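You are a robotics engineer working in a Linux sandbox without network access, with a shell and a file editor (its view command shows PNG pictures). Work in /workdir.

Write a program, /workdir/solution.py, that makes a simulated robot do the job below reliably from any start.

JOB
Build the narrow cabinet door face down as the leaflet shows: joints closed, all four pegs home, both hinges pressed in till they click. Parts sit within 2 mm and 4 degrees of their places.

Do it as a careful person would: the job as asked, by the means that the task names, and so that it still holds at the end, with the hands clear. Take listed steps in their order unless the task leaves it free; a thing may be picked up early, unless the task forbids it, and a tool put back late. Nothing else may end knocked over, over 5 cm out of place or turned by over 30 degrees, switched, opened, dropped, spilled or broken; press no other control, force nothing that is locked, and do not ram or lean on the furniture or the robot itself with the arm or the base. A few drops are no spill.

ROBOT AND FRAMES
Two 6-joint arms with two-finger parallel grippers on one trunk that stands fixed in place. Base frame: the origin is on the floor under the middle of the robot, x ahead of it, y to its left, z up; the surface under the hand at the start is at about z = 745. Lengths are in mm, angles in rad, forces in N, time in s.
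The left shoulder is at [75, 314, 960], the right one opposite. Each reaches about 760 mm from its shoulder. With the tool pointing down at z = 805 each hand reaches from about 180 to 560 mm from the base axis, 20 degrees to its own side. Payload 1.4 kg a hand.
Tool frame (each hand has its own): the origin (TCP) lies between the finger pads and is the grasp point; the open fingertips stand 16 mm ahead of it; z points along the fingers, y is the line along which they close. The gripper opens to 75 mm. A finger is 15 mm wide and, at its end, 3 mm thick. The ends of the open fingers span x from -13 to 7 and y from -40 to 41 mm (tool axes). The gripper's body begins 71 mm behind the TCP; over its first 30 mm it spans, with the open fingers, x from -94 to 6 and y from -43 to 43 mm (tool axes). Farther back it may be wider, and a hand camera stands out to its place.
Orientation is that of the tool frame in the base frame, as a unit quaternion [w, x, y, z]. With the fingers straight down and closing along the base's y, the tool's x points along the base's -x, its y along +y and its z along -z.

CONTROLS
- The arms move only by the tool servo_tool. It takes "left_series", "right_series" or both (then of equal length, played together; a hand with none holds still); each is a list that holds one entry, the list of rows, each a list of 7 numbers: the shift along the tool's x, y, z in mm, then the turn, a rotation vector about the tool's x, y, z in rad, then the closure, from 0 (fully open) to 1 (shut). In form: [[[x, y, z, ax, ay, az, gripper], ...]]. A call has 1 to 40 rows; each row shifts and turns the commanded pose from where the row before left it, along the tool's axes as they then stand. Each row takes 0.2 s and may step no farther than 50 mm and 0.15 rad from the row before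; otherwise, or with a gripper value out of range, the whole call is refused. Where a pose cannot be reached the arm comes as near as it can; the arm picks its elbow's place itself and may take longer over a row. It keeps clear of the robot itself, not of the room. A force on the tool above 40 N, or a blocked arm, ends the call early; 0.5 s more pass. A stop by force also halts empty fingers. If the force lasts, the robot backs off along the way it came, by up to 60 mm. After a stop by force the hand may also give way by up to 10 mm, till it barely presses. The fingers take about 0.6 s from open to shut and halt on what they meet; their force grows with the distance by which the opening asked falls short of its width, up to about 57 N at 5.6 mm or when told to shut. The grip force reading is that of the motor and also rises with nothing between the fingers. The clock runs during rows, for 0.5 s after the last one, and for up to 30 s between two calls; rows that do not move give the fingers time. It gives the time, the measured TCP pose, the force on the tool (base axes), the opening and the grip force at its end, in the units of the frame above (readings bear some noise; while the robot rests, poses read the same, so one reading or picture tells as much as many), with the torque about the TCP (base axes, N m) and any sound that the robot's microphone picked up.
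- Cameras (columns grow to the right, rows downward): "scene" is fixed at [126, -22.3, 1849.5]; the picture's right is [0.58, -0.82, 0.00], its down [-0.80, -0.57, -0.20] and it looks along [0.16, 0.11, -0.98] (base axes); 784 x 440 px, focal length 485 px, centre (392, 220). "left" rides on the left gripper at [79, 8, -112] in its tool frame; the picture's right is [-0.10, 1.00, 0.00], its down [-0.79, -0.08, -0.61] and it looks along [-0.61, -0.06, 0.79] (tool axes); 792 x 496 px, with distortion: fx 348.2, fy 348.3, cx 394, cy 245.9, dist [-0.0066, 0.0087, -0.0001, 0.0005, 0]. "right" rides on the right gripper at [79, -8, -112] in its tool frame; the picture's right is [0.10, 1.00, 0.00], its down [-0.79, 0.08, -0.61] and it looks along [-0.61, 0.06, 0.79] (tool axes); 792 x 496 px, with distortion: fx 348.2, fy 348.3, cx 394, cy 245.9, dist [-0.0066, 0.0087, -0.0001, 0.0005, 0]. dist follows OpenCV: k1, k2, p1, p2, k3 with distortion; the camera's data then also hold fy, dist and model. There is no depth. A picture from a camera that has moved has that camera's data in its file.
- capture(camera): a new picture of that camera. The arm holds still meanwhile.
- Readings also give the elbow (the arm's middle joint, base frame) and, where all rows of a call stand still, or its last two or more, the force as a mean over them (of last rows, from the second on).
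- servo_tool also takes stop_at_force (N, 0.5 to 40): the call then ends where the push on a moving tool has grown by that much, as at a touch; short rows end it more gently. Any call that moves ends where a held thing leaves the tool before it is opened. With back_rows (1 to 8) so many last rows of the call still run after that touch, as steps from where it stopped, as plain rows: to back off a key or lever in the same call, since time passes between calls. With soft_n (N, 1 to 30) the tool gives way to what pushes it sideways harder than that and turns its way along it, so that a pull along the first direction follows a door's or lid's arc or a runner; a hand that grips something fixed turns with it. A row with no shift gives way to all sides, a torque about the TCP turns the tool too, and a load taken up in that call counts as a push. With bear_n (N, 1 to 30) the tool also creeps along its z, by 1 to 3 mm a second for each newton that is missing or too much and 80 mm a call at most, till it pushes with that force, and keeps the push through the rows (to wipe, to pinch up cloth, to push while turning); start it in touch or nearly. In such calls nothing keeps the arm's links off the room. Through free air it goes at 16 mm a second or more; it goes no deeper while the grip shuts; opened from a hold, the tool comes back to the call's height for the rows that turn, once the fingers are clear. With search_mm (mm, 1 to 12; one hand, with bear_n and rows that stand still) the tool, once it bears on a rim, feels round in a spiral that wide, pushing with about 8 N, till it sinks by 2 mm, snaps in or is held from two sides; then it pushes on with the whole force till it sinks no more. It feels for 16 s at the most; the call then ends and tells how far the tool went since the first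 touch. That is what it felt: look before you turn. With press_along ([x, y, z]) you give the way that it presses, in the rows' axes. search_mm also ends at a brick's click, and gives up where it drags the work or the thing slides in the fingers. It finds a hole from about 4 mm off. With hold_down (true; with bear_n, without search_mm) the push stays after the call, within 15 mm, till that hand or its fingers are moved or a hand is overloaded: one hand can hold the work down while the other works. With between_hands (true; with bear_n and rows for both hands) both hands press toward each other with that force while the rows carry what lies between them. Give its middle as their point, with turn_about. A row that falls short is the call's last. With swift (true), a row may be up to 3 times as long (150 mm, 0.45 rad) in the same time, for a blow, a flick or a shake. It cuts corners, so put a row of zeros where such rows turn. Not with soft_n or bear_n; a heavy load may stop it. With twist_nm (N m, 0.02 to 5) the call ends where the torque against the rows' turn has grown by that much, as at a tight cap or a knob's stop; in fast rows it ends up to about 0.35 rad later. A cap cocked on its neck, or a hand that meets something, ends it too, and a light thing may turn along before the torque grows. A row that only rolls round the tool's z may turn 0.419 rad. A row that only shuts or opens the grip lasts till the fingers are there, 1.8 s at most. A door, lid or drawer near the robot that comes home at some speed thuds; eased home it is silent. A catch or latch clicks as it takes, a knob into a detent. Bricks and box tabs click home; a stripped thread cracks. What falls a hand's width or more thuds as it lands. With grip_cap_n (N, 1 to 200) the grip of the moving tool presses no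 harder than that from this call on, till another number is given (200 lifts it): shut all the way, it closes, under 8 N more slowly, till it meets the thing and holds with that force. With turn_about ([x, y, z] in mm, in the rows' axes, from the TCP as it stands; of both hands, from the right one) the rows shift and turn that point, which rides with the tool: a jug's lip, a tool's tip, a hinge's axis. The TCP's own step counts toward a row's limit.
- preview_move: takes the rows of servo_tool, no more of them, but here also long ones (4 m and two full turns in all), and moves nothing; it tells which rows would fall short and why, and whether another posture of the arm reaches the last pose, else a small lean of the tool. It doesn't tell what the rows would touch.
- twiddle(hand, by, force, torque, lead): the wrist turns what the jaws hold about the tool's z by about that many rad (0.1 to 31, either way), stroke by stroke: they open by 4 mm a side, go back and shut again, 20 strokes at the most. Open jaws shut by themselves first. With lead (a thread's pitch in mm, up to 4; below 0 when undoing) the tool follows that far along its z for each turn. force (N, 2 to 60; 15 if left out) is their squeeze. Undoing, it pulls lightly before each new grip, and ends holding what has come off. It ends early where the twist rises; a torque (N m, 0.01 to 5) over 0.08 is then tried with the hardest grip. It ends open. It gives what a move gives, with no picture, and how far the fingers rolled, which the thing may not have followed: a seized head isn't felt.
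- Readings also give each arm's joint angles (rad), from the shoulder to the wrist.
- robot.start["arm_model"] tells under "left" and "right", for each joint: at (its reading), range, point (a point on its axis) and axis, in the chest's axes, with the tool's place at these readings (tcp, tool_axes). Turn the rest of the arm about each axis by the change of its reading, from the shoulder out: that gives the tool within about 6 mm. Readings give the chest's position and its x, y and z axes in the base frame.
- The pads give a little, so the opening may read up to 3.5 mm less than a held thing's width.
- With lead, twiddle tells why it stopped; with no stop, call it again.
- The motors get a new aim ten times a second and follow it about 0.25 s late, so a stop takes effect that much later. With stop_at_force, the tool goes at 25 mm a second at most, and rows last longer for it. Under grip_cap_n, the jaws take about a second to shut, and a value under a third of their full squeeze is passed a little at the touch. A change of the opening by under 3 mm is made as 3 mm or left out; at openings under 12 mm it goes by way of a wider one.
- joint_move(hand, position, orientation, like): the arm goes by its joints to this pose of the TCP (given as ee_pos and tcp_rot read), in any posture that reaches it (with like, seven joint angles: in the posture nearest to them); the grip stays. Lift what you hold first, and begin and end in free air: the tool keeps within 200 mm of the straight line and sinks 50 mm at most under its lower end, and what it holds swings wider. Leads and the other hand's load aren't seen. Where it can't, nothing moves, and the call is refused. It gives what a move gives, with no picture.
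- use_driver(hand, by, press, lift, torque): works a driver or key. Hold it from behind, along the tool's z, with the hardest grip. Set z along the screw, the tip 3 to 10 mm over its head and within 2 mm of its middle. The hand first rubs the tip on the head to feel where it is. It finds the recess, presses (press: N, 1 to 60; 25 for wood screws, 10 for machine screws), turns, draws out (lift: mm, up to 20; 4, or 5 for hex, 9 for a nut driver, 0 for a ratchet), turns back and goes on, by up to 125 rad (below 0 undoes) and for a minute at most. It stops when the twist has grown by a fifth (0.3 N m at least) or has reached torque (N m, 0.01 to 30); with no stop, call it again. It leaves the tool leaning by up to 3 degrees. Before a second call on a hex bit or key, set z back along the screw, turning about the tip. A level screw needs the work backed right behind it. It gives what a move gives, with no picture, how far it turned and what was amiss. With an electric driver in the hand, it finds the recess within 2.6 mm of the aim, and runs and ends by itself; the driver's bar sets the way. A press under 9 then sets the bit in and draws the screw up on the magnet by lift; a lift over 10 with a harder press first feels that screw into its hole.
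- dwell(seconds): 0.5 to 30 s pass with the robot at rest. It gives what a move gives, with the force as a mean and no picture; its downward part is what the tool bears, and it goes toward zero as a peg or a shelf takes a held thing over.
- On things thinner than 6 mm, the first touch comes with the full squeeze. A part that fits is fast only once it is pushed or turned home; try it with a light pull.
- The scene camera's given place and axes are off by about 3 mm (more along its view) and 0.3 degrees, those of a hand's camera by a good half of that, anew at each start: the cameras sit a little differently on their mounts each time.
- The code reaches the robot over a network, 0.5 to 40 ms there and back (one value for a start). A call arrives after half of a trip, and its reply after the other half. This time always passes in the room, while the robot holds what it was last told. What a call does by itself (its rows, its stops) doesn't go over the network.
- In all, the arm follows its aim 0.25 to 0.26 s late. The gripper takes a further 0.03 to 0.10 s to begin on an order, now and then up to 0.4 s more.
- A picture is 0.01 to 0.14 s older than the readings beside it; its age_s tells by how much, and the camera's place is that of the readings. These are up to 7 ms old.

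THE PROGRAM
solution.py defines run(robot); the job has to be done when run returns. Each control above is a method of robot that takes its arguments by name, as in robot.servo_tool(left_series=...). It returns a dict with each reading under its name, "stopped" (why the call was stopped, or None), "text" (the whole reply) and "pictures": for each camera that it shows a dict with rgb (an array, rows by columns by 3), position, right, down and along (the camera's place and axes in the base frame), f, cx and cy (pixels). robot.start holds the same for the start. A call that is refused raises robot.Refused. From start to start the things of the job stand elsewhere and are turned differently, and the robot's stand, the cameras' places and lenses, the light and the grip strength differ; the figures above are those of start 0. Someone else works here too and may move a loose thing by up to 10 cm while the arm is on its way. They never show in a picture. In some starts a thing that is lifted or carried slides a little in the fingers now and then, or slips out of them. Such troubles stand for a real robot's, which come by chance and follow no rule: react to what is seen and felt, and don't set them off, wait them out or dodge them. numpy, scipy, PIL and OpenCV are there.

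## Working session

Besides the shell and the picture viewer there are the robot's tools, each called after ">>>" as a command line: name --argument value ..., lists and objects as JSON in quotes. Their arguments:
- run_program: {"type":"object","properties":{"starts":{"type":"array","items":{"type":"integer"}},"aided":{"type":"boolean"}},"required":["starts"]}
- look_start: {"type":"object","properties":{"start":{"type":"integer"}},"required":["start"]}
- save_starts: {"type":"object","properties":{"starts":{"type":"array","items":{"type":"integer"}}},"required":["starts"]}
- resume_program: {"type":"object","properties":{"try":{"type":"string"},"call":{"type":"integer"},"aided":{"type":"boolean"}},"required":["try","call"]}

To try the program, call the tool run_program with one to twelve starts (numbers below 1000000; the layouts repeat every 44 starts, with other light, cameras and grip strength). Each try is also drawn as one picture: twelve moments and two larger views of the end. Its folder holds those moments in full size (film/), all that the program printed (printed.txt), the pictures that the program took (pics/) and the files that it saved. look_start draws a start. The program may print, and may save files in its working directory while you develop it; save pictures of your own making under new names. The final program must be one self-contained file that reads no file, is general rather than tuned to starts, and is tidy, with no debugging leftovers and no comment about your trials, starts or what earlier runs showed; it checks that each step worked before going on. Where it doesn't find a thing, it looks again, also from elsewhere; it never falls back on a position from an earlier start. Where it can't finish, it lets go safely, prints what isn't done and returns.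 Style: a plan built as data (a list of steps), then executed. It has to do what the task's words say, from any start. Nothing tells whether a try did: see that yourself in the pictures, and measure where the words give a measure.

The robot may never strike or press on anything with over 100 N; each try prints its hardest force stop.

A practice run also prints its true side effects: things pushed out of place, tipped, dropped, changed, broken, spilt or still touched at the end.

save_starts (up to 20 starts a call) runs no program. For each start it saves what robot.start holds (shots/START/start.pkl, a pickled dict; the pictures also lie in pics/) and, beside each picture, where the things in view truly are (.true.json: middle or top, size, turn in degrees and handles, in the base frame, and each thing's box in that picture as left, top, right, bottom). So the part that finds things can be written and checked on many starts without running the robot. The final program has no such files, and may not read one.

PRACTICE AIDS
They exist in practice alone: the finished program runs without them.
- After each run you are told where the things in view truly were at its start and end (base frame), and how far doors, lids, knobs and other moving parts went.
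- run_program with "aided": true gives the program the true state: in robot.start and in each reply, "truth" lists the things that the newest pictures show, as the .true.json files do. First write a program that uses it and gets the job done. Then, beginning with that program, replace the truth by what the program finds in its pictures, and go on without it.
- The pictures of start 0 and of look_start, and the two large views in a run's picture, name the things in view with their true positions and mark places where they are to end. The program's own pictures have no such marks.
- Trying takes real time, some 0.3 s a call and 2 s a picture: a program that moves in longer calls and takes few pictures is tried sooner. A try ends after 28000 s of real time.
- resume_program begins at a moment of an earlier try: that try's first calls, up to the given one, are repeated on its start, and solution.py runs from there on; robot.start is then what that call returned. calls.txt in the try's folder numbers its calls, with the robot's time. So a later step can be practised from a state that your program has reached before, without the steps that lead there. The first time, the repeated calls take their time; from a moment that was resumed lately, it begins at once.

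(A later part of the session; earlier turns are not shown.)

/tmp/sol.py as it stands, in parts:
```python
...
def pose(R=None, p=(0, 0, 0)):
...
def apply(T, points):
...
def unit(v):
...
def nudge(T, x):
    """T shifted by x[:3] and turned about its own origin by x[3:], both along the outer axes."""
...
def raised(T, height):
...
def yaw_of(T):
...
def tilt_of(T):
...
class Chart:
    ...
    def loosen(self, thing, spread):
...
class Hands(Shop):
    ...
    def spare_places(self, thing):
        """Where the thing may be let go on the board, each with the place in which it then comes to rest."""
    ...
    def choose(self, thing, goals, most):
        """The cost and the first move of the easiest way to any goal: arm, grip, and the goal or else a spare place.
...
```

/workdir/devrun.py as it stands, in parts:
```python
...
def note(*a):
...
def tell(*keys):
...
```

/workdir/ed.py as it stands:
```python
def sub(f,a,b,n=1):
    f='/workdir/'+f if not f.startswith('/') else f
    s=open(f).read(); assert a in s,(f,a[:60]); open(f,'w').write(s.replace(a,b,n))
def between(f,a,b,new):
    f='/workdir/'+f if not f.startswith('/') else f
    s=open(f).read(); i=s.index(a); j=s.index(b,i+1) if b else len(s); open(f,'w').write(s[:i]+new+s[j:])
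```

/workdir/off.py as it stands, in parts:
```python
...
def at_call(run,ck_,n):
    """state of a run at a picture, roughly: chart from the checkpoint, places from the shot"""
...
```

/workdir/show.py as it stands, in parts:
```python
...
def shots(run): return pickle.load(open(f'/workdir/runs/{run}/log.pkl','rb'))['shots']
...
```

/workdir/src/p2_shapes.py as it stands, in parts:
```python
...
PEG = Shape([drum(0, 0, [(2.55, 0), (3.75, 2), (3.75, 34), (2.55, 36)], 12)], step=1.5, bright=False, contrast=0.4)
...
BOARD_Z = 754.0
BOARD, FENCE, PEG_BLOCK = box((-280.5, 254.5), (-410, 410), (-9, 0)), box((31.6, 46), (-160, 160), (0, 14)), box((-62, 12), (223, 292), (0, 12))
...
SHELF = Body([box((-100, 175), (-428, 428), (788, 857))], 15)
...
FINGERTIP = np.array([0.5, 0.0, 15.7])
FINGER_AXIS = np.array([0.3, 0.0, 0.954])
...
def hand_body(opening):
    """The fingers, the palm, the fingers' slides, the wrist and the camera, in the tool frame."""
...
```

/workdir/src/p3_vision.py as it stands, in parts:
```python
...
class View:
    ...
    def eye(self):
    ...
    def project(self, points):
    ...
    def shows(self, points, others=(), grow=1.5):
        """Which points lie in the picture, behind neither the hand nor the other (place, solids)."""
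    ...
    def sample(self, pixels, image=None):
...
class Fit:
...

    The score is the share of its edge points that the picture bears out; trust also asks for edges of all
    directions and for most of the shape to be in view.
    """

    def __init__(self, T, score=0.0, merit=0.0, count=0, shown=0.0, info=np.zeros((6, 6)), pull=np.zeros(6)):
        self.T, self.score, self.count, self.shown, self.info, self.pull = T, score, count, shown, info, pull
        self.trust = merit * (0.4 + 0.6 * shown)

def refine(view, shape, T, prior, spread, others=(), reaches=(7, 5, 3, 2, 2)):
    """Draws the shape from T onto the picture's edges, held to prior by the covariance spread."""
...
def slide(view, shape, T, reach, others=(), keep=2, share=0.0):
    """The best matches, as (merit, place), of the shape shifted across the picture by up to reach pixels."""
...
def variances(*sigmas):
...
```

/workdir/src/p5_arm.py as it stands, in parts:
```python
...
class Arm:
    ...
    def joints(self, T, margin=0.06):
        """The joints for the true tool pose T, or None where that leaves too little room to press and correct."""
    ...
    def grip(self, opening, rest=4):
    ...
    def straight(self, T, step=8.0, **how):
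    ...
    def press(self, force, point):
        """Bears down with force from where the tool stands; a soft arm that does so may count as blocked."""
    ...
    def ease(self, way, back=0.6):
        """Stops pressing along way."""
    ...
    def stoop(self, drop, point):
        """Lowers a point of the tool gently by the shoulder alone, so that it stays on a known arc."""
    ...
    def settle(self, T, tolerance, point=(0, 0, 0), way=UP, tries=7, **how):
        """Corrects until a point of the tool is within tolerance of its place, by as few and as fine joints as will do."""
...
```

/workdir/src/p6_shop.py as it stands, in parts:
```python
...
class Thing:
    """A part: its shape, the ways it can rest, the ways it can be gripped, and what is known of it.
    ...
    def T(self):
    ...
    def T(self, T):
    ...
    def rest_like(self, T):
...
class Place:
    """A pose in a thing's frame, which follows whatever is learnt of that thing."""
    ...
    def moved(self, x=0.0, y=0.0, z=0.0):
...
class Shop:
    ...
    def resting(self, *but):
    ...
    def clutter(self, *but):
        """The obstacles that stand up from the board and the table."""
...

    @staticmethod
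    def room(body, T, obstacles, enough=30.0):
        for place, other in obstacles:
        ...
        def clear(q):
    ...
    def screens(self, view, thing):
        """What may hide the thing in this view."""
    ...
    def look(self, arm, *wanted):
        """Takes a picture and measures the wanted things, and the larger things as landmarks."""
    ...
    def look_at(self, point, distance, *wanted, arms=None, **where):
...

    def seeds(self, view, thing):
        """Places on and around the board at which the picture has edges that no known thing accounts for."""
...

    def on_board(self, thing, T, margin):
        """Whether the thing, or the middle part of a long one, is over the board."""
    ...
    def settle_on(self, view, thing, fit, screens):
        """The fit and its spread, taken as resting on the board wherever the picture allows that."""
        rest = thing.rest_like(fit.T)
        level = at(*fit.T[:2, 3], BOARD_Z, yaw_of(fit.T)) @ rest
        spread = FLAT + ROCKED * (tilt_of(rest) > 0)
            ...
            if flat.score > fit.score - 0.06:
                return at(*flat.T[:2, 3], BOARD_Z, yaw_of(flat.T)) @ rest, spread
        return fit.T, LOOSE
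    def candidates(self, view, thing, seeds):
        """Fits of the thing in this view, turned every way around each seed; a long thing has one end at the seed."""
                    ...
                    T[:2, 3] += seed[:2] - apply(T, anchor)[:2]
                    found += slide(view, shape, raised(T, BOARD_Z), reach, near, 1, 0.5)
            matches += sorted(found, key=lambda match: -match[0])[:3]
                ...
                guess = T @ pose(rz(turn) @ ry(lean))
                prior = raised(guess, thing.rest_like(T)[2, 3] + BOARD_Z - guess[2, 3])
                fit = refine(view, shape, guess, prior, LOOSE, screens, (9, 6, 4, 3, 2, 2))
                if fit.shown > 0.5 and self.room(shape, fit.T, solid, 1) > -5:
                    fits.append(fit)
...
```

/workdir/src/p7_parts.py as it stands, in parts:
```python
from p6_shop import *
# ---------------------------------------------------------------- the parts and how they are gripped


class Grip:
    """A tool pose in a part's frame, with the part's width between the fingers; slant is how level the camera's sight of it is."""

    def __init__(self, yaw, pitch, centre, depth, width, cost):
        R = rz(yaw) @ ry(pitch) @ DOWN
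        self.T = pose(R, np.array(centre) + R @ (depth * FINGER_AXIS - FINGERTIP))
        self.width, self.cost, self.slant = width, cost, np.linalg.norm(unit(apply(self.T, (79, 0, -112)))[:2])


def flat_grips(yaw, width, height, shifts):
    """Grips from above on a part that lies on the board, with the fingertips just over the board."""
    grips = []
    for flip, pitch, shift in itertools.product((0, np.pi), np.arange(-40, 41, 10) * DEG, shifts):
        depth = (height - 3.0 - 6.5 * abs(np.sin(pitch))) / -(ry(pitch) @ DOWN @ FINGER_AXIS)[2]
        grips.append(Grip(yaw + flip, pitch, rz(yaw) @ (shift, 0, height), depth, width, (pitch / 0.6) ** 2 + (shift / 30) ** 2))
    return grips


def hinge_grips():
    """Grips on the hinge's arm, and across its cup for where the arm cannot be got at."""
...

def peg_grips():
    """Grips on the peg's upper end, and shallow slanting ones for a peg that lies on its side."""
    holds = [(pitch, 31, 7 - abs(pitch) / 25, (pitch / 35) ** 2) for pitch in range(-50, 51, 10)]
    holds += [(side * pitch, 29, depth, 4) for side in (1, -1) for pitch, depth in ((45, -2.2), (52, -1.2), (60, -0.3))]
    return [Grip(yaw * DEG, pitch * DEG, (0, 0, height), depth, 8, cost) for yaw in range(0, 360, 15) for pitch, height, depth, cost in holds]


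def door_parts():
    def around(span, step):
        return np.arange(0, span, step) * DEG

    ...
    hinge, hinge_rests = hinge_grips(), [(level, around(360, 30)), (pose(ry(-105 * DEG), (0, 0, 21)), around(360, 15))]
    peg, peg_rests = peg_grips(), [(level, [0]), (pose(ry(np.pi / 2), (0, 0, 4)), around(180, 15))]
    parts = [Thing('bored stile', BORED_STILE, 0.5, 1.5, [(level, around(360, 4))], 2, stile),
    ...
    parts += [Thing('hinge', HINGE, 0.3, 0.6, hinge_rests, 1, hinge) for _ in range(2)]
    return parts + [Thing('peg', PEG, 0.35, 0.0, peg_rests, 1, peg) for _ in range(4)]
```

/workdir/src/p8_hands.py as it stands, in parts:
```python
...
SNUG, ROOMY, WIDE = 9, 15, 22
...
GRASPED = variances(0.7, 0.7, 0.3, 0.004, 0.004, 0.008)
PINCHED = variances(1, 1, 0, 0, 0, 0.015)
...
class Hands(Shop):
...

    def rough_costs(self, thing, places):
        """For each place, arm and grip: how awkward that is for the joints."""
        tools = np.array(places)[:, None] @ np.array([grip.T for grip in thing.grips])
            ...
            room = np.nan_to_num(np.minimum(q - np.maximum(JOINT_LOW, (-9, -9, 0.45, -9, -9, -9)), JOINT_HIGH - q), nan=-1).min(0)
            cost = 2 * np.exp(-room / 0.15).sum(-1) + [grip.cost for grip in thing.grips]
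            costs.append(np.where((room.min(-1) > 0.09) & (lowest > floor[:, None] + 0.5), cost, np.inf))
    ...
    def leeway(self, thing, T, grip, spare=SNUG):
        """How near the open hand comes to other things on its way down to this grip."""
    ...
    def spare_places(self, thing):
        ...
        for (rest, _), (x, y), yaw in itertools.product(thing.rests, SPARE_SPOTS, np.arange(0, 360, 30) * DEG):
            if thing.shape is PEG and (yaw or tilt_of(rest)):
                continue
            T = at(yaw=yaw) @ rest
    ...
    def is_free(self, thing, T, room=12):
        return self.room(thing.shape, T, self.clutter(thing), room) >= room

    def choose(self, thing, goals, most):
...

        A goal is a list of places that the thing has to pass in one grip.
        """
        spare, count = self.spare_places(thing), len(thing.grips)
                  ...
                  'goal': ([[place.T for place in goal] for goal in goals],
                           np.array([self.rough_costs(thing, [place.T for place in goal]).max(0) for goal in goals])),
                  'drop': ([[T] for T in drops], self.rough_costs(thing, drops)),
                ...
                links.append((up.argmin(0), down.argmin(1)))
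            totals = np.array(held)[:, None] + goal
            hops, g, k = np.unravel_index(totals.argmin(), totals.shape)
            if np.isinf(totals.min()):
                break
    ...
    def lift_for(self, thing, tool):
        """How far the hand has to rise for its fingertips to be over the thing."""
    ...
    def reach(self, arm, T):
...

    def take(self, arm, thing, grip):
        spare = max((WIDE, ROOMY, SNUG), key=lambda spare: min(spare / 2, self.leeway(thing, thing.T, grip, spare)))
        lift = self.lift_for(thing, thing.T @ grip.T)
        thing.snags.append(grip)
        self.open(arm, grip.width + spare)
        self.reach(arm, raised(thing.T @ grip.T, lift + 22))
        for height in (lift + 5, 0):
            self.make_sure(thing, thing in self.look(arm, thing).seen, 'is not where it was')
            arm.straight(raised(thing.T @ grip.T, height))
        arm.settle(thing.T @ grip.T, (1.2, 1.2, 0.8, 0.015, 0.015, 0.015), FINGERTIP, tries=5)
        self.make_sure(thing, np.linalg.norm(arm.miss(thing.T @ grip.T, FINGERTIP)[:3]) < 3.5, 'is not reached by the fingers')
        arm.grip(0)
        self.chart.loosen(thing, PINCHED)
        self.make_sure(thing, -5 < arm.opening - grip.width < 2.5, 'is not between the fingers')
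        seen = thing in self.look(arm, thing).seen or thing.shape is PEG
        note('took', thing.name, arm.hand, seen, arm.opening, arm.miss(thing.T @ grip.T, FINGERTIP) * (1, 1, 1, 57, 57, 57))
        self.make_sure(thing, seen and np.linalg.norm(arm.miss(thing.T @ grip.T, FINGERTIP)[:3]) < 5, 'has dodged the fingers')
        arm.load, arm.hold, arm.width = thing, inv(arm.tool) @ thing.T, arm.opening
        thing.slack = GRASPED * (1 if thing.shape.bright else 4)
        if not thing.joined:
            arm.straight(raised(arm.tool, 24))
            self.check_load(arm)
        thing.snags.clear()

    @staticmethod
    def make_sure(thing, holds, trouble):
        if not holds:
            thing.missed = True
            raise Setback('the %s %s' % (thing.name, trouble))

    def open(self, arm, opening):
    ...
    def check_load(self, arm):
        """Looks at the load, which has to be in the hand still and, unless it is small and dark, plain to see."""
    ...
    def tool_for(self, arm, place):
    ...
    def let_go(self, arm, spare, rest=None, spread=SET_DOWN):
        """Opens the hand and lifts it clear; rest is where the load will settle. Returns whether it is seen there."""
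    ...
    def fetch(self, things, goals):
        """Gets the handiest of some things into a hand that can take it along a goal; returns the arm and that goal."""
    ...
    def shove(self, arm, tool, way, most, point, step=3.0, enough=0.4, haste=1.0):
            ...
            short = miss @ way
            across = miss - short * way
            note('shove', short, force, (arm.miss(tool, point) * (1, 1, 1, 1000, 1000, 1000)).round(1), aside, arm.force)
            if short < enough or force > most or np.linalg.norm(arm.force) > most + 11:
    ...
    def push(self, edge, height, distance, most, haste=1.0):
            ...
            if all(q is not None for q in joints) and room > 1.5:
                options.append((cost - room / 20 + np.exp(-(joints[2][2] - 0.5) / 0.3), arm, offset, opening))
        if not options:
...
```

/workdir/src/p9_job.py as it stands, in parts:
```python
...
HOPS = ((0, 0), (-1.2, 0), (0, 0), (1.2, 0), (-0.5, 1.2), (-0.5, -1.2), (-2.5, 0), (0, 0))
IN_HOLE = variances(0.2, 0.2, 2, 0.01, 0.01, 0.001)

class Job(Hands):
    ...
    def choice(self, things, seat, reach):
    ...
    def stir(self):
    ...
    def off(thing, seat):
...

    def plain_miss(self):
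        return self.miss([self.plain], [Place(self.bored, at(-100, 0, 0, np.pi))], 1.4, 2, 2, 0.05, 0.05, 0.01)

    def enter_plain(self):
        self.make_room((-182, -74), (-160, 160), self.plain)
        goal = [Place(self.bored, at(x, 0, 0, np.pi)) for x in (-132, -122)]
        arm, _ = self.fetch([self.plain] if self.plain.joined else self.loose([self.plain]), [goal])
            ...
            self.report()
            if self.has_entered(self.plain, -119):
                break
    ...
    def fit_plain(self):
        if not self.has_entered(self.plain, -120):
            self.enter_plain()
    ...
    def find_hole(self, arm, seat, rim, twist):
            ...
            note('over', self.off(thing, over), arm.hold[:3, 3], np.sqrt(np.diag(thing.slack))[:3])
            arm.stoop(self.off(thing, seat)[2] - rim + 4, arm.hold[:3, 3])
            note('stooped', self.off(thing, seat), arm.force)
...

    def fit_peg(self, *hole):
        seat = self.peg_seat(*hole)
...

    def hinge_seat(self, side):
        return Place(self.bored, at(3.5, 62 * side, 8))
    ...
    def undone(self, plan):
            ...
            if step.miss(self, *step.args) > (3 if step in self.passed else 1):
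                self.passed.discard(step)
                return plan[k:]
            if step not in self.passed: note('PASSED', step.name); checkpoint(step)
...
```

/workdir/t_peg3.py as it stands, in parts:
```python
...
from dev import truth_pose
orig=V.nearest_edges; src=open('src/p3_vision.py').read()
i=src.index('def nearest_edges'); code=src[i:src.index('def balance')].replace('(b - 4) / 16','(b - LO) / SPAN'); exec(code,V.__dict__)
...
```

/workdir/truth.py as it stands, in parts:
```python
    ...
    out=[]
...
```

```bash
cd /workdir; python3 - <<'EOF'
from ed import sub,between
f='src/p6_shop.py'
between(f,"    def seeds(self, view, thing):","    def on_board(",'''    def support(self, points):
        """For each point, the height of the board or of the flat part that lies under it."""
        heights = np.full(len(points), BOARD_Z)
        for part in self.resting():
            xy = apply(inv(part.T), points)[:, :2]
            over = ((xy > part.shape.low[:2]) & (xy < part.shape.high[:2])).all(1) & part.shape.bright
            heights[over] = np.maximum(heights[over], BOARD_Z + part.shape.high[2])
        return heights

    def floor(self, thing, T):
        """What the thing would rest on at T; a small dark one may have fallen on a flat part."""
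        return BOARD_Z if thing.shape.bright else self.support(apply(T, [thing.shape.middle]))[0]

    def strange_edges(self, view, thing, grid):
        """Which points of a grid on the bench show edges that no known thing accounts for."""
        pixels, least = view.project(grid), 1.2 * thing.shape.contrast
        busy = view.sample(pixels, np.linalg.norm(view.slopes, axis=2)) > least / (least + 1)
        rim = apply(self.bench.T, BOARD.corners[BOARD.corners[:, 2] == 0])
        known = np.zeros(view.grey.shape, np.uint8)
        for a, b in itertools.combinations(rim, 2):
            if np.linalg.norm(a - b) < 900:
                line = np.linspace(a, b, 60)
                cv2.polylines(known, [np.int32(view.project(line[(line - view.eye) @ view.camera[:3, 2] > 30]))], False, 1, 13)
        busy &= view.sample(pixels, known) == 0
        busy[busy] = view.shows(grid[busy], self.screens(view, thing), 5.0)
        return busy

    def dark_patches(self, view, grid):
        """Which points of a grid on the bench show something dark on a flat part, where that has no hole."""
        grid = np.dstack([grid[..., :2], self.support(grid.reshape(-1, 3)).reshape(grid.shape[:2])])
        dark, grey = grid[..., 2] > BOARD_Z, view.sample(view.project(grid))
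        dark[dark] = view.shows(grid[dark], [(t.T, t.shape.blots if t.shape.bright else t.shape.solids) for t in self.resting()], 2.5)
        if dark.any():
            dark &= grey < 0.6 * np.median(grey[dark])
        return cv2.erode(np.uint8(dark), np.ones((2, 2))) > 0

    def seeds(self, view, thing):
        """Places on and around the board at which the picture shows something that is not known."""
        X, Y = np.meshgrid(np.arange(-335, 190, 2.5), np.arange(-440, 490, 2.5), indexing='ij')
        grid = apply(self.bench.T, np.dstack([X, Y, 0 * X + 10]))
        busy = self.strange_edges(view, thing, grid) | (not thing.shape.bright and self.dark_patches(view, grid))
        mass = cv2.boxFilter(np.float32(busy & (np.linalg.norm(grid - view.eye, axis=2) < 480)), -1, (13, 13), normalize=False)
        seeds = []
        while mass.max() > 10 and len(seeds) < 40:
            best = np.unravel_index(mass.argmax(), mass.shape)
            seeds.append(grid[best] - 10 * UP)
            mass[np.hypot(X - X[best], Y - Y[best]) < 36] = 0
        return seeds

''')
sub(f,'''        rest = thing.rest_like(fit.T)
        level = at(*fit.T[:2, 3], BOARD_Z, yaw_of(fit.T)) @ rest''','''        rest, floor = thing.rest_like(fit.T), self.floor(thing, fit.T)
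        level = at(*fit.T[:2, 3], floor, yaw_of(fit.T)) @ rest''')
sub(f,"return at(*flat.T[:2, 3], BOARD_Z, yaw_of(flat.T)) @ rest, spread","return at(*flat.T[:2, 3], floor, yaw_of(flat.T)) @ rest, spread")
sub(f,"taken as resting on the board wherever","taken as resting level wherever")
sub(f,"found += slide(view, shape, raised(T, BOARD_Z), reach, near, 1, 0.5)","found += slide(view, shape, raised(T, self.floor(thing, T)), reach, near, 1, 0.5)")
sub(f,"thing.rest_like(T)[2, 3] + BOARD_Z - guess[2, 3])","thing.rest_like(T)[2, 3] + self.floor(thing, T) - guess[2, 3])")
sub(f,"if fit.shown > 0.5 and self.room(shape, fit.T, solid, 1) > -5:","if fit.shown > 0.5 and self.room(shape, fit.T, solid, 1) > -5 and (shape is not PEG or self.on_board(thing, fit.T, 8)):")

f='src/p7_parts.py'
between(f,"class Grip:","def hinge_grips",'''class Grip:
    """A tool pose in a part's frame, with the part's width between the fingers; slant is how level the camera's sight of it is."""

    def __init__(self, yaw, pitch, centre, depth, width, cost, frame=np.eye(4)):
        R = rz(yaw) @ ry(pitch) @ DOWN
        self.T = frame @ pose(R, np.array(centre) + R @ (depth * FINGER_AXIS - FINGERTIP))
        self.width, self.cost, self.slant = width, cost, np.linalg.norm(unit(apply(self.T, (79, 0, -112)))[:2])


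def flat_grips(yaw, width, height, shifts, most=40, clear=3.0, cost=0.0, frame=np.eye(4)):
    """Grips from above, leaning by most degrees at most, on a part that lies on the board, with the fingertips just clear of that."""
    grips = []
    for flip, pitch, shift in itertools.product((0, np.pi), np.arange(-most, most + 1, 10) * DEG, shifts):
        depth = (height - clear - 6.5 * abs(np.sin(pitch))) / -(ry(pitch) @ DOWN @ FINGER_AXIS)[2]
        grips.append(Grip(yaw + flip, pitch, rz(yaw) @ (shift, 0, height), depth, width, cost + (pitch / 0.6) ** 2 + (shift / 30) ** 2, frame))
    return grips


''')
between(f,"def peg_grips","def door_parts",'''def peg_grips():
    """Grips on the peg's upper end, some so slanting that they take it lying; and plain ones to lay it elsewhere."""
    holds = [(pitch, 31, 7 - abs(pitch) / 25, (pitch / 35) ** 2) for pitch in range(-50, 51, 10)]
    holds += [(side * pitch, 29, depth, 4) for side in (1, -1) for pitch, depth in ((45, -2.2), (52, -1.2), (60, -0.3))]
    grips = [Grip(yaw * DEG, pitch * DEG, (0, 0, height), depth, 8, cost) for yaw in range(0, 360, 15) for pitch, height, depth, cost in holds]
    middle = inv(PEG_LYING) @ at(x=18)
    return grips + flat_grips(0, 8, 4, (0,), 30, 2.2, 1, middle) + flat_grips(np.pi / 2, 36, 4, (-5, 0, 5), 10, 2.2, 5, middle)


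''')
sub(f,"# ---------------------------------------------------------------- the parts and how they are gripped\n","# ---------------------------------------------------------------- the parts and how they are gripped\n\nPEG_LYING = pose(ry(np.pi / 2), (0, 0, 3.75))\n")
sub(f,"(pose(ry(np.pi / 2), (0, 0, 4)), around(180, 15))]","(PEG_LYING, around(180, 15) + np.pi / 2)]")
sub(f,"Thing('peg', PEG, 0.35,","Thing('peg', PEG, 0.45,")

f='src/p8_hands.py'
sub(f,'''    def rough_costs(self, thing, places):
        """For each place, arm and grip: how awkward that is for the joints."""''','''    def rough_costs(self, thing, places, finesse=1.0):
        """For each place, arm and grip: how awkward that is for the joints; a stretched arm is unsteady."""''')
sub(f,"cost = 2 * np.exp(-room / 0.15).sum(-1) + [grip.cost","cost = 2 * np.exp(-room / 0.15).sum(-1) + 10 * finesse * np.exp(-room[..., 2] / 0.2) + [grip.cost")
sub(f,"[place.T for place in goal]).max(0)","[place.T for place in goal], 2).max(0)")
sub(f,"            if thing.shape is PEG and (yaw or tilt_of(rest)):\n","            if thing.shape is PEG and (tilt_of(thing.T) < 1 or np.cos(yaw) > -0.4 if tilt_of(rest) else yaw):\n")
sub(f,"        return self.room(thing.shape, T, self.clutter(thing), room) >= room\n","        in_the_open = apply(T, thing.shape.corners)[:, 0].min() > SHELF.high[0] + 16\n        return in_the_open and self.room(thing.shape, T, self.clutter(thing), room) >= room\n")
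sub(f,"A goal is a list of places that the thing has to pass in one grip.\n","A goal is a list of places that the thing has to pass in one grip. A flat part that is to be fitted\n        had better be laid level first.\n")
sub(f,"            totals = np.array(held)[:, None] + goal\n","            totals = np.array(held)[:, None] + goal\n            totals[0] += 20 * (thing.shape.bright and tilt_of(thing.T) > 0.03 and len(goals[0]) > 1)\n")
between(f,"    def take(self","    @staticmethod\n    def make_sure",'''    def take(self, arm, thing, grip):
        spare = max((WIDE, ROOMY, SNUG), key=lambda spare: min(spare / 2, self.leeway(thing, thing.T, grip, spare)))
        lift = self.lift_for(thing, thing.T @ grip.T)
        thing.snags.append(grip)
        self.open(arm, grip.width + spare)
        self.reach(arm, raised(thing.T @ grip.T, lift + 22))
        for height in (lift + 5, 0):
            self.make_sure(thing, thing in self.look(arm, thing).seen or thing.seat, 'is not where it was')
            arm.straight(raised(thing.T @ grip.T, height))
        arm.settle(thing.T @ grip.T, (1.2, 1.2, 1.0, 0.015, 0.015, 0.015), FINGERTIP, tries=5)
        self.make_sure(thing, np.linalg.norm(arm.miss(thing.T @ grip.T, FINGERTIP)[:3]) < 3.5, 'is not reached by the fingers')
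        if thing.shape is PEG and tilt_of(thing.T) > 1:
            arm.stoop(2.5 - arm.miss(thing.T @ grip.T, FINGERTIP)[2], FINGERTIP)
        arm.grip(0)
        self.chart.loosen(thing, PINCHED)
        self.make_sure(thing, -5 < arm.opening - grip.width < 2.5, 'is not between the fingers')
        seen = thing in self.look(arm, thing).seen or thing.shape is PEG
        note('took', thing.name, arm.hand, seen, arm.opening, arm.miss(thing.T @ grip.T, FINGERTIP) * (1, 1, 1, 57, 57, 57))
        self.make_sure(thing, seen and np.linalg.norm(arm.miss(thing.T @ grip.T, FINGERTIP)[:3]) < 5, 'has dodged the fingers')
        arm.load, arm.hold, arm.width = thing, inv(arm.tool) @ thing.T, arm.opening
        if thing.shape is PEG:
            arm.hold = nudge(inv(grip.T), gap(inv(grip.T), arm.hold) * (1, 0, 1, 0, 1, 0))
        thing.T, thing.seat, thing.slack = thing.T, None, GRASPED * (1 if thing.shape.bright else 4)
        if not thing.joined:
            arm.straight(raised(arm.tool, 24))
            self.check_load(arm)
        thing.snags.clear()

''')
sub(f,"            across = miss - short * way\n","            across = (miss - short * way) * (1, 1, 0.4 if arm.load else 1)\n")
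sub(f,"options.append((cost - room / 20 + np.exp(","options.append((cost - room / 20 + 4 * np.exp(")

f='src/p9_job.py'
sub(f,"                self.passed.discard(step)\n","")
sub(f,"if self.has_entered(self.plain, -119):","if self.has_entered(self.plain, -121):")
sub(f,"self.has_entered(self.plain, -120)","self.has_entered(self.plain, -122)",2)
sub(f,"self.off(thing, seat)[2] - rim + 4,","self.off(thing, seat)[2] - rim + 3,")
sub(f,"IN_HOLE = variances(0.2, 0.2, 2, 0.01, 0.01, 0.001)","IN_HOLE = variances(0.6, 0.6, 1, 0.02, 0.02, 0.001)")
between(f,"    def fit_peg(","    def hinge_seat",'''    def gauge_peg(self, peg, seat):
        """Looks how high a peg stands in its hole; one that is not there is lost."""
        views, places = [], [seat.moved(z=z) for z in range(0, 17, 2)]
        for side in (0, 0.5, -0.5):
            views.append(self.look_at(apply(seat.T, (0, 0, 30)), 190, toward=unit(np.array([-0.7, side, 1])), unlike=views))
            fits = [refine(views[-1], PEG, place.T, place.T, IN_HOLE, self.screens(views[-1], peg), (3, 2)) for place in places]
            fit = max(fits, key=lambda fit: fit.merit)
            height = gap(seat.T, fit.T)[2]
            note('gauged', height, np.array([fit.merit for fit in fits]))
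            tell('peg')
            if fit.merit > 0.55:
                peg.seat = seat.moved(z=height * (height > 2))
                return
        peg.T, peg.seat, peg.joined = peg.T, None, False
        self.make_sure(peg, False, 'is not in its hole')

    def press_peg(self, arm, seat):
        """Presses the held peg down its hole, drawing the stile toward the rail; returns how high it still stands."""
        for force in (7, 13, 19, 26):
            self.shove(arm, self.tool_for(arm, seat.moved(-0.8, 0, -3)), -UP, 4, arm.hold[:3, 3], 3.0)
            arm.press(force, arm.hold[:3, 3])
            arm.ease(-UP, 0)
            self.stir()
            self.check_load(arm)
            height = self.off(arm.load, seat)[2]
            note('pressed', force, self.off(arm.load, seat), arm.hold[:3, 3])
            if height < 1.5 or height > 7 and force > 7:
                break
        return height

    def fit_peg(self, *hole):
        seat = self.peg_seat(*hole)
        pegs, askew = self.choice(self.pegs, seat, 10), self.off(self.plain, self.plain_seat())
        if pegs[0].joined or 124 * abs(askew[5]) - askew[0] > 0.9:
            self.push_home(self.plain, -100, 8, 12)
        if pegs[0].joined:
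            self.gauge_peg(pegs[0], seat)
            if self.peg_miss(*hole) < 1:
                return
        goals = [[Place(seat.base, seat.offset @ at(z=z, yaw=yaw * DEG)) for z in (20, 0)] for yaw in range(0, 360, 15)]
        arm, (_, turned) = self.fetch(pegs, goals)
        peg, height = arm.load, 8.0
        if not peg.joined:
            self.find_hole(arm, turned, 16, 0.05)
        try:
            height = self.press_peg(arm, turned)
        finally:
            peg.seat = seat.moved(z=max(height, 2))
        self.let_go(arm, SNUG)
        self.gauge_peg(peg, seat)

''')
sub(f,'''    def plain_miss(self):
        return self.miss([self.plain], [Place(self.bored, at(-100, 0, 0, np.pi))], 1.4''','''    def plain_seat(self):
        return Place(self.bored, at(-100, 0, 0, np.pi))

    def plain_miss(self):
        return self.miss([self.plain], [self.plain_seat()], 1.4''')
sub(f,"goal = [Place(self.bored, at(x, 0, 0, np.pi)) for x in (-132, -122)]","goal = [self.plain_seat().moved(x) for x in (-32, -22)]")
f='src/p3_vision.py'
sub(f,"The score is the share of its edge points that the picture bears out; trust also asks for edges of all\n    directions and for most of the shape to be in view.","The score is the share of its edge points that the picture bears out; merit asks for edges of all\n    directions, and trust also for most of the shape to be in view.")
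sub(f,"        self.trust = merit * (0.4 + 0.6 * shown)","        self.merit, self.trust = merit, merit * (0.4 + 0.6 * shown)")
EOF
cat > t_gauge.py <<'EOF'
from t_peg import *
from show import shots
for run in ('032_start38','032_start9','032_start30','032_start0','032_start17','030_start22'):
    for s in shots(run):
        B=[T for n,T,sc,h in s['things'] if n=='bored stile']; P_=[T for n,T,sc,h in s['things'] if n=='plain stile']
        if not B or not P_ or any(h for *_,h in s['things']): continue
        if not any(s['things'][k][0]=='peg' for k in s['wanted'] if k<len(s['things'])): continue
        v=None
        tb=[t for t in s['truth'] or [] if 'bored' in t['name']]
        if not tb: continue
        for hole in (B[0]@at(-12,124,3),B[0]@at(-12,-124,3),P_[0]@at(-12,124,3),P_[0]@at(-12,-124,3)):
            if np.linalg.norm(hole[:3,3]-s['camera'][:3,3])>260: continue
            v=v or view_of(s)
            scr=[(T2,SH[n2].solids) for n2,T2,_,_ in s['things'] if n2 not in('peg',)]
            fits=[refine(v,PEG,raised(hole,z),raised(hole,z),IN_HOLE,scr,(3,2)) for z in range(0,17,2)]
            if min(f.count for f in fits)<25: continue
            f=max(fits,key=lambda f:f.merit); p=apply(inv(B[0]),hole[:3,3])+tb[0]['centre']
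            tr=[t['centre'][2]-775 for t in s['truth'] if 'peg' in t['name'] and np.linalg.norm(np.array(t['centre'][:2])-p[:2])<12]
            print(run[4:],s['n'],'true',tr,'got %.1f'%gap(hole,f.T)[2],np.array([f.merit for f in fits]),'ang %.0f'%(np.arccos(unit(v.eye-hole[:3,3])[2])/DEG))
EOF
python3 t_gauge.py | awk 'NR%2==0' | head -70
```

```text
start38 462 true [] got 16.0 [0.02 0.02 0.   0.02 0.01 0.01 0.03 0.01 0.08] ang 54
start38 464 true [] got 16.0 [0.02 0.01 0.   0.02 0.   0.   0.02 0.   0.08] ang 57
start38 468 true [] got 16.1 [0.   0.   0.   0.   0.   0.   0.01 0.   0.09] ang 60
start38 647 true [] got 1.9 [0.35 0.44 0.13 0.09 0.05 0.04 0.04 0.04 0.06] ang 44
start38 652 true [] got 15.9 [0.12 0.05 0.03 0.03 0.04 0.05 0.09 0.06 0.18] ang 50
start38 797 true [] got 15.9 [0.24 0.18 0.11 0.07 0.09 0.12 0.08 0.3  0.48] ang 60
start38 873 true [0.0] got -0.0 [0.97 0.35 0.36 0.29 0.28 0.24 0.23 0.22 0.25] ang 30
start9 344 true [] got 16.0 [0.03 0.02 0.01 0.03 0.02 0.01 0.02 0.02 0.05] ang 29
start9 351 true [] got 16.0 [0.01 0.   0.01 0.01 0.   0.01 0.01 0.01 0.15] ang 34
start9 382 true [] got 16.0 [0.05 0.04 0.03 0.04 0.04 0.03 0.04 0.03 0.09] ang 30
start9 439 true [] got 16.0 [0.06 0.05 0.04 0.05 0.04 0.03 0.04 0.03 0.34] ang 24
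start9 497 true [0.0] got 1.9 [0.88 0.91 0.41 0.37 0.37 0.36 0.38 0.35 0.44] ang 21
start9 559 true [9.0] got 9.9 [0.69 0.71 0.36 0.38 0.69 0.9  0.42 0.37 0.34] ang 22
start9 590 true [0.0] got -0.1 [0.97 0.5  0.35 0.46 0.45 0.32 0.31 0.29 0.31] ang 22
start9 592 true [0.0] got -0.0 [0.98 0.43 0.35 0.37 0.32 0.32 0.25 0.24 0.22] ang 26
start9 646 true [0.0] got -0.3 [0.99 0.31 0.33 0.33 0.26 0.23 0.23 0.21 0.22] ang 35
start9 669 true [0.0] got -0.1 [0.99 0.34 0.31 0.35 0.3  0.24 0.23 0.22 0.23] ang 35
start9 671 true [0.0] got 0.2 [0.97 0.62 0.29 0.35 0.26 0.24 0.22 0.21 0.23] ang 37
start9 677 true [0.0] got -0.0 [0.98 0.33 0.33 0.29 0.25 0.23 0.22 0.48 0.28] ang 41
start9 720 true [0.0] got -0.0 [0.96 0.52 0.39 0.37 0.38 0.31 0.26 0.24 0.27] ang 24
start9 743 true [0.0] got -0.0 [0.97 0.56 0.36 0.4  0.39 0.35 0.36 0.26 0.29] ang 24
start9 745 true [0.0] got 0.0 [0.97 0.49 0.33 0.36 0.31 0.35 0.29 0.26 0.27] ang 26
start9 796 true [0.0] got -0.3 [0.98 0.31 0.35 0.35 0.32 0.24 0.23 0.22 0.22] ang 34
start9 837 true [0.0] got -0.1 [0.98 0.35 0.36 0.34 0.29 0.3  0.24 0.22 0.23] ang 31
start9 839 true [0.0] got -0.1 [0.98 0.33 0.29 0.37 0.28 0.24 0.23 0.22 0.22] ang 33
start9 865 true [0.0] got -0.1 [0.95 0.43 0.38 0.4  0.34 0.36 0.34 0.3  0.3 ] ang 22
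start30 312 true [] got 16.0 [0.06 0.06 0.07 0.04 0.04 0.04 0.04 0.04 0.07] ang 29
start30 320 true [] got 16.1 [0.04 0.05 0.04 0.05 0.03 0.05 0.05 0.04 0.32] ang 34
start30 353 true [] got 16.0 [0.06 0.05 0.04 0.05 0.06 0.04 0.06 0.06 0.11] ang 29
start30 364 true [0.0] got 0.1 [0.99 0.33 0.56 0.56 0.55 0.59 0.43 0.31 0.32] ang 59
start30 415 true [] got 14.2 [0.09 0.08 0.07 0.08 0.07 0.06 0.09 0.37 0.25] ang 26
start30 527 true [0.0] got -0.1 [0.99 0.31 0.34 0.28 0.27 0.3  0.48 0.25 0.43] ang 48
start30 529 true [0.0] got -0.2 [0.99 0.31 0.32 0.27 0.53 0.4  0.4  0.53 0.44] ang 50
start30 533 true [0.0] got -0.2 [0.99 0.31 0.42 0.5  0.44 0.46 0.62 0.6  0.4 ] ang 53
start30 580 true [0.0] got -0.0 [0.98 0.35 0.39 0.29 0.27 0.49 0.37 0.37 0.52] ang 44
start0 332 true [] got 14.0 [0.02 0.01 0.   0.02 0.05 0.32 0.13 0.4  0.39] ang 49
start0 334 true [] got 12.1 [0.02 0.   0.   0.23 0.27 0.32 0.43 0.14 0.37] ang 51
start0 338 true [] got 10.0 [0.01 0.05 0.26 0.36 0.08 0.38 0.1  0.04 0.07] ang 55
start0 372 true [0.0] got -0.1 [0.96 0.31 0.28 0.29 0.24 0.23 0.22 0.21 0.23] ang 32
start0 375 true [] got -0.0 [0.02 0.01 0.01 0.02 0.   0.   0.01 0.   0.02] ang 59
start0 377 true [] got 16.0 [0.01 0.   0.   0.01 0.   0.   0.   0.   0.05] ang 62
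start0 382 true [] got 4.0 [0. 0. 0. 0. 0. 0. 0. 0. 0.] ang 66
start0 439 true [] got 7.9 [0.   0.   0.04 0.2  0.48 0.12 0.05 0.06 0.02] ang 32
start0 484 true [0.0] got 0.1 [0.98 0.36 0.29 0.48 0.48 0.45 0.29 0.25 0.27] ang 39
start0 521 true [0.0] got 0.2 [0.97 0.95 0.34 0.34 0.3  0.27 0.26 0.25 0.29] ang 24
start22 329 true [] got 16.0 [0.08 0.07 0.06 0.07 0.06 0.05 0.05 0.05 0.09] ang 34
start22 478 true [0.0] got -0.1 [0.99 0.31 0.29 0.27 0.24 0.45 0.44 0.29 0.33] ang 48
start22 480 true [0.0] got -0.0 [0.99 0.33 0.29 0.29 0.51 0.36 0.5  0.45 0.4 ] ang 51
start22 483 true [0.0] got -0.1 [0.99 0.31 0.58 0.38 0.46 0.42 0.5  0.67 0.34] ang 54
start22 532 true [0.0] got -0.3 [0.98 0.3  0.27 0.26 0.34 0.49 0.31 0.6  0.62] ang 45
start22 572 true [0.0] got 0.0 [0.98 0.41 0.4  0.43 0.3  0.26 0.24 0.22 0.23] ang 30
```

```bash
cd /workdir; python3 - <<'EOF'
from ed import sub,between
f='src/p9_job.py'
sub(f,"if fit.merit > 0.55:","if fit.merit > 0.72:")
sub(f,"height * (height > 2))","height * (height > 1.5))")
sub(f,"for yaw in range(0, 360, 15)]\n        arm, (_, turned)","for yaw in range(0, 360, 360 if pegs[0].joined else 15)]\n        arm, (_, turned)")
EOF
cat > t_lying.py <<'EOF'
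from t_plan import *
rng=np.random.default_rng(1)
for s in map(int,sys.argv[1:]):
    J=setup(s)
    for th,T in zip(J.rails+[J.panel,J.plain],(at(-50,124),at(-50,-124,0,np.pi),at(-50),at(-100,0,0,np.pi))): J.chart.put(th,J.bored.T@T,np.eye(6)); th.known=th.joined=True
    out=[]
    for k in range(8):
        step=PLAN[5+k%4]; seat=J.peg_seat(*step.args); goals=[[Place(seat.base,seat.offset@at(z=z,yaw=yaw*DEG)) for z in (20,0)] for yaw in range(0,360,15)]
        p=J.pegs[0]; p.joined=False
        while True:
            xy=(rng.uniform(-160,15),rng.uniform(-140,210)); T=J.bored.T@at(*xy,0,rng.uniform(90,270)*DEG)@PEG_LYING
            h=J.support(apply(T,[(0,0,0),(0,0,18),(0,0,36)])); T=raised(T,h[1]-BOARD_Z)
            if np.ptp(h)==0 and J.room(PEG,T,J.clutter(p),1)>-0.5: break
        p.T=T; t=time.process_time(); r=go(J,p,goals); out.append('(%d %d %d)%s %.0fs'%(*xy,h[1]-BOARD_Z,r,time.process_time()-t))
    print(s,J.bench.T[:2,3],'; '.join(out),flush=True)
EOF
(timeout 500 python3 t_lying.py 9 17 38 0 > /tmp/a.txt 2>&1 &) ; timeout 500 python3 t_plan.py 9 17 38 0 13 22 25; sleep 5; cat /tmp/a.txt
```

```text
9 [461. 111.] l10 l40 r29 l19 | l0 l19 l0 l0 | ll10 lll19 50s
17 [607.  12.] l40 r19 rl40 ll29 | l29 lr29 l40 l29 | l50 lr50 24s
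38 [560. -42.] r40 r19 r19 l29 | l29 lr19 lr10 l19 | rl50 llr40 36s
0 [501.  46.] l0 r10 r19 ll0 | l10 l29 l19 l0 | l19 llr40 36s
13 [500.  -4.] l19 r0 r10 lr10 | l0 lr0 l29 l10 | ll29 lr29 43s
22 [501.  96.] l10 r19 r29 l10 | l10 l29 l19 l0 | ll19 lrl29 46s
25 [601.  96.] l19 r29 rl29 l10 | l29 l50 l29 l19 | ll40 lr59 26s
9 [461. 111.] (-70 192 0)FAIL([-70. 193.] t90 y115) 3s; (-155 123 0)lr45 2s; (-80 -93 19)r45 1s; (-110 29 19)rl45 2s; (8 113 19)FAIL([  8. 114.] t90 y-172) 3s; (-111 -83 19)r45 1s; (-69 -99 19)l45 1s; (-153 45 0)ll45 2s
17 [607.  12.] (-149 84 0)FAIL([-149.   84.] t90 y-116) 2s; (-134 146 0)FAIL([-134.  147.] t90 y-147) 2s; (-9 166 0)lr45 2s; (-34 152 0)FAIL([-34. 152.] t90 y140) 1s; (-155 95 0)FAIL([-156.   96.] t90 y-104) 2s; (-15 169 0)FAIL([-15. 170.] t90 y-151) 1s; (-14 -118 19)r45 1s; (-131 -8 0)l45 1s
38 [560. -42.] (-39 -77 12)FAIL([-39. -77.] t90 y161) 2s; (-158 -48 0)r45 1s; (-141 81 0)r45 1s; (-33 88 12)FAIL([-33.  89.] t90 y167) 1s; (-100 50 19)FAIL([-100.   50.] t90 y125) 2s; (14 -54 19)r45 1s; (-147 -49 0)r45 1s; (-37 -94 12)FAIL([-38. -95.] t90 y157) 1s
0 [501.  46.] (-86 92 19)FAIL([-86.  93.] t90 y172) 2s; (-140 -68 0)r45 1s; (10 131 19)r45 1s; (-39 35 12)l45 1s; (-74 -65 19)FAIL([-75. -66.] t90 y113) 2s; (8 0 19)lr45 2s; (-11 -96 19)r45 1s; (-12 -3 19)rl45 2s
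```

```bash
cd /workdir; cat > t2.py <<'EOF'
from t_plan import *
J=setup(38)
for th,T in zip(J.rails+[J.panel,J.plain],(at(-50,124),at(-50,-124,0,np.pi),at(-50),at(-100,0,0,np.pi))): J.chart.put(th,J.bored.T@T,np.eye(6)); th.known=th.joined=True
p=J.pegs[0]; p.T=J.bored.T@at(-100,50,19,125*DEG)@PEG_LYING
n=len(p.grips); print(n)
c=J.rough_costs(p,[p.T])[0]
for k in np.argsort(c)[:14]:
    g=p.grips[k%n]; T=p.T@g.T; print(k//n,k%n,'%.1f'%c[k],g.width,'lee %.2f'%J.leeway(p,p.T,g),T[:3,2],'low',apply(T,hand_body(17).corners)[:,2].min()-773)
sp=J.spare_places(p); print(len(sp), sum(tilt_of(a)>1 for a,b in sp))
r=J.rough_costs(p,[J.bench.T@a for a,b in sp if tilt_of(a)>1]); print(np.isfinite(r).sum(0).nonzero())
for g in p.grips[11:17]:
    T=PEG_LYING@g.T; print(T[:3,2],apply(T,hand_body(17).corners)[:,2].min(), apply(T,FINGERTIP))
EOF
python3 t2.py
```

```text
440
1 247 1.4 8 lee -9.36 [ 0.18 -0.81 -0.56] low -16.808590976021833
1 230 1.4 8 lee -7.74 [ 0.3  -0.72 -0.62] low -11.409807952302458
1 213 1.4 8 lee -5.33 [ 0.44 -0.63 -0.64] low -5.331714201406612
1 416 1.5 8 lee 2.86 [ 0.2  -0.28 -0.94] low 2.8577848345501025
1 196 1.5 8 lee -2.95 [ 0.58 -0.53 -0.62] low -11.409807952302458
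1 179 1.6 8 lee -5.23 [ 0.7  -0.44 -0.56] low -16.808590976021833
1 417 1.8 8 lee 2.89 [ 0.1  -0.14 -0.98] low 2.889365427108487
1 415 1.8 8 lee 2.81 [ 0.29 -0.41 -0.87] low 2.806217782649128
1 231 2.1 8 lee -6.95 [ 0.21 -0.64 -0.74] low -6.946245592289188
1 248 2.1 8 lee -8.65 [ 0.05 -0.75 -0.66] low -8.653457962858965
1 214 2.1 8 lee -4.51 [ 0.37 -0.53 -0.77] low -4.510101760986572
1 197 2.1 8 lee -2.78 [ 0.53 -0.41 -0.74] low -6.946245592289188
1 265 2.1 8 lee -7.50 [-0.08 -0.84 -0.54] low -9.515395170943293
1 180 2.2 8 lee -4.25 [ 0.68 -0.31 -0.66] low -8.653457962858965
264 220
(array([198, 199, 200, 215, 216, 217, 232, 233, 234, 408, 409, 410, 411, 412, 413, 414, 415, 416, 417, 418, 419, 420, 421, 422, 423, 424, 425, 426, 427, 428, 429, 430, 431, 432, 433, 434,
       435, 436, 437, 438, 439, 638, 639, 640, 655, 656, 657, 672, 673, 674, 848, 849, 850, 851, 852, 853, 854, 855, 856, 857, 858, 859, 860, 861, 862, 863, 864, 865, 866, 867, 868, 869,
       870, 871, 872, 873, 874, 875, 876, 877, 878, 879]),)
[-0.71  0.    0.71] -207.6457947753928 [30.02  0.    1.8 ]
[-0.62  0.    0.79] -216.90842115853164 [29.42  0.    2.63]
[-0.5   0.    0.87] -223.5945360668665 [29.07  0.    3.46]
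[-0.71  0.   -0.71] -15.597290061401377 [30.95  0.    4.77]
[-0.62  0.   -0.79] -1.9772263267013344 [29.99  0.    4.43]
[-0.5   0.   -0.87] 0.09663868791400176 [29.22  0.    3.95]
```

```bash
cd /workdir; cat >> t2.py <<'EOF'
print('----')
for step in PLAN[5:9]:
    seat=J.peg_seat(*step.args); goals=[[Place(seat.base,seat.offset@at(z=z,yaw=yaw*DEG)) for z in (20,0)] for yaw in range(0,360,15)]
    G=np.array([J.rough_costs(p,[pl.T for pl in g],2).max(0) for g in goals])
    for k in (215,216,217,215+n,216+n,217+n):
        i=G[:,k].argmin(); print(step.name,k,'%.1f'%G[i,k],'lee',[round(J.leeway(p,pl.T,p.grips[k%n]),1) for pl in goals[i]],'rest %.1f'%r[:,k].min(), np.isfinite(r[:,k]).sum())
    print(J.choose(p,goals,3)[0])
EOF
python3 t2.py | sed -n '/----/,$p'
```

```text
----
far left peg 215 inf lee [np.float64(10.5), np.float64(-3.6)] rest 4.0 173
far left peg 216 inf lee [np.float64(-0.6), 0.0] rest 4.0 173
far left peg 217 inf lee [np.float64(-8.5), 0.0] rest 4.0 166
far left peg 655 5.2 lee [np.float64(-1.2), np.float64(-10.8)] rest 4.0 146
far left peg 656 inf lee [np.float64(-0.6), 0.0] rest 4.0 144
far left peg 657 inf lee [np.float64(-8.5), 0.0] rest 4.0 142
inf
far right peg 215 4.7 lee [np.float64(10.3), np.float64(-6.3)] rest 4.0 173
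far right peg 216 inf lee [np.float64(-0.6), 0.0] rest 4.0 173
far right peg 217 inf lee [np.float64(-8.5), 0.0] rest 4.0 166
far right peg 655 inf lee [np.float64(10.5), np.float64(-3.6)] rest 4.0 146
far right peg 656 inf lee [np.float64(-0.6), 0.0] rest 4.0 144
far right peg 657 inf lee [np.float64(-8.5), 0.0] rest 4.0 142
21.89245637010459
near right peg 215 4.2 lee [12, np.float64(8.8)] rest 4.0 173
near right peg 216 inf lee [np.float64(-10.4), 0.0] rest 4.0 173
near right peg 217 inf lee [np.float64(-24.7), 0.0] rest 4.0 166
near right peg 655 inf lee [np.float64(10.5), np.float64(-0.6)] rest 4.0 146
near right peg 656 inf lee [np.float64(-10.4), 0.0] rest 4.0 144
near right peg 657 inf lee [np.float64(-24.7), 0.0] rest 4.0 142
21.338292879139562
near left peg 215 5.7 lee [12, np.float64(8.9)] rest 4.0 173
near left peg 216 inf lee [np.float64(-10.4), 0.0] rest 4.0 173
near left peg 217 inf lee [np.float64(-24.7), 0.0] rest 4.0 166
near left peg 655 4.3 lee [12, np.float64(8.9)] rest 4.0 146
near left peg 656 inf lee [np.float64(-10.4), 0.0] rest 4.0 144
near left peg 657 inf lee [np.float64(-24.7), 0.0] rest 4.0 142
16.994976092555184
```

```bash
cd /workdir; sed -i 's/step=PLAN\[5+k%4\]/step=PLAN[8-(k>5)]/' t_lying.py; (timeout 500 python3 t_lying.py 9 17 38 0 30 > /tmp/a.txt 2>&1 &) ; timeout 500 python3 t_lying.py 10 25 41 13 22; sleep 5; cat /tmp/a.txt
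```

```text
10 [600.  -4.] (-70 192 0)l45 1s; (-155 123 0)l45 1s; (-80 -93 19)l45 1s; (-110 29 19)rl45 2s; (8 113 19)l45 1s; (-111 -83 19)rl45 2s; (-69 -99 19)r45 1s; (-153 45 0)r45 1s
25 [601.  96.] (-149 84 0)l45 1s; (-134 146 0)l45 1s; (-9 166 0)l45 1s; (-34 152 0)l45 1s; (-155 95 0)ll45 2s; (-15 169 0)FAIL([-15. 170.] t90 y-151) 1s; (-14 -118 19)r45 1s; (-131 -8 0)l45 1s
41 [450.  -4.] (-39 -77 12)rl45 2s; (-158 -48 0)rl45 2s; (-141 81 0)rl45 2s; (-33 88 12)FAIL([-33.  89.] t90 y167) 1s; (-100 50 19)l45 1s; (14 -54 19)l45 1s; (-147 -49 0)lr45 2s; (-37 -94 12)FAIL([-38. -95.] t90 y157) 1s
13 [500.  -4.] (-86 92 19)l45 1s; (-140 -68 0)l45 1s; (10 131 19)l45 1s; (-39 35 12)l45 1s; (-74 -65 19)l45 1s; (8 0 19)l45 1s; (-11 -96 19)r45 1s; (-12 -3 19)r45 1s
22 [501.  96.] (-50 102 19)l45 1s; (-105 -1 19)rl45 2s; (-124 205 0)l45 1s; (-93 36 19)l45 1s; (-73 200 0)ll45 2s; (-29 14 12)l45 1s; (-1 -134 19)r45 1s; (14 -48 19)r45 1s
9 [461. 111.] (-70 192 0)l45 1s; (-155 123 0)ll45 2s; (-80 -93 19)l45 1s; (-110 29 19)rl45 2s; (8 113 19)l45 1s; (-111 -83 19)rl45 2s; (-69 -99 19)l45 1s; (-153 45 0)lr45 2s
17 [607.  12.] (-149 84 0)l45 1s; (-134 146 0)l45 1s; (-9 166 0)l45 1s; (-34 152 0)FAIL([-34. 152.] t90 y140) 1s; (-155 95 0)ll45 1s; (-15 169 0)FAIL([-15. 170.] t90 y-151) 1s; (-14 -118 19)r45 1s; (-131 -8 0)r45 1s
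38 [560. -42.] (-39 -77 12)rl45 2s; (-158 -48 0)l45 1s; (-141 81 0)l45 1s; (-33 88 12)FAIL([-33.  89.] t90 y167) 1s; (-100 50 19)l45 1s; (14 -54 19)l45 1s; (-147 -49 0)r45 1s; (-37 -94 12)FAIL([-38. -95.] t90 y157) 1s
0 [501.  46.] (-86 92 19)l45 1s; (-140 -68 0)l45 1s; (10 131 19)l45 1s; (-39 35 12)l45 1s; (-74 -65 19)l45 1s; (8 0 19)l45 1s; (-11 -96 19)r45 1s; (-12 -3 19)r45 1s
30 [451. 146.] (-50 102 19)l45 1s; (-105 -1 19)rl45 2s; (-124 205 0)ll45 2s; (-93 36 19)l45 1s; (-73 200 0)ll45 2s; (-29 14 12)l45 1s; (-1 -134 19)l45 1s; (14 -48 19)r45 1s
```

```bash
cd /workdir; cat > t2.py <<'EOF'
from t_peg import *
import time
from show import shots
for run,c,ns in (('032_start30','s5',(487,495,505,515,527,533,580)),('032_start38','s4',(812,830,850,873))):
  for n in ns:
    J,s=at_call(run,c,n); v=view_of(s); v.arm,v.q,v.effort,v.seen,v.load=s['arm'],s['q'],s['effort'],{},[]
    tb=[t for t in s['truth'] or [] if 'peg' in t['name'] and t['tilt']>40]
    p=[t for t in J.pegs if tilt_of(t.T)>1 and t.known] or [t for t in J.pegs if t.missed] or [J.pegs[0]]; p=p[0]; p.known=False
    t=time.process_time(); sd=J.seeds(v,p); fits=J.candidates(v,p,sd)
    print(run,s['n'],len(sd),'truth',[t['centre'] for t in tb],[(apply(f.T,(0,0,18)).round(),round(f.trust,2),round(tilt_of(f.T)/DEG)) for f in fits[:3]],'%.1fs'%(time.process_time()-t))
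EOF
python3 t2.py 2>&1 | sed 's/array//g; s/np.float64//g'
```

```text
032_start30 487 6 truth [[279.0, 84.0, 758.0]] [(([284.,  92., 772.]), (0.48), 1), (([308.,  72., 758.]), (0.4), 90), (([308.,  69., 758.]), (0.39), 90)] 0.6s
032_start30 495 24 truth [[279.0, 84.0, 758.0]] [(([455., 265., 777.]), (0.78), 90), (([434., 275., 790.]), (0.73), 1), (([465., 261., 778.]), (0.6), 91)] 1.2s
032_start30 502 13 truth [[279.0, 84.0, 758.0]] [(([329., 270., 776.]), (0.41), 89), (([383.,  20., 778.]), (0.36), 89), (([386.,  18., 778.]), (0.15), 90)] 0.9s
032_start30 502 13 truth [[279.0, 84.0, 758.0]] [(([329., 270., 776.]), (0.41), 89), (([383.,  20., 778.]), (0.36), 89), (([386.,  18., 778.]), (0.15), 90)] 0.9s
032_start30 527 6 truth [[279.0, 84.0, 758.0]] [(([443., 288., 791.]), (0.59), 1), (([382., 294., 778.]), (0.45), 88), (([377., 293., 777.]), (0.4), 91)] 0.7s
032_start30 533 5 truth [[279.0, 84.0, 758.0]] [(([382., 298., 778.]), (0.59), 88), (([442., 292., 789.]), (0.5), 1), (([442., 295., 790.]), (0.44), 0)] 0.6s
032_start30 580 8 truth [[279.0, 84.0, 758.0]] [] 0.6s
032_start38 811 18 truth [[365.0, 110.0, 758.0]] [(([ 433., -145.,  791.]), (0.5), 0), (([ 375., -173.,  757.]), (0.09), 90)] 0.9s
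032_start38 826 9 truth [] [] 0.7s
032_start38 847 10 truth [] [] 0.7s
032_start38 873 10 truth [] [] 0.7s
```

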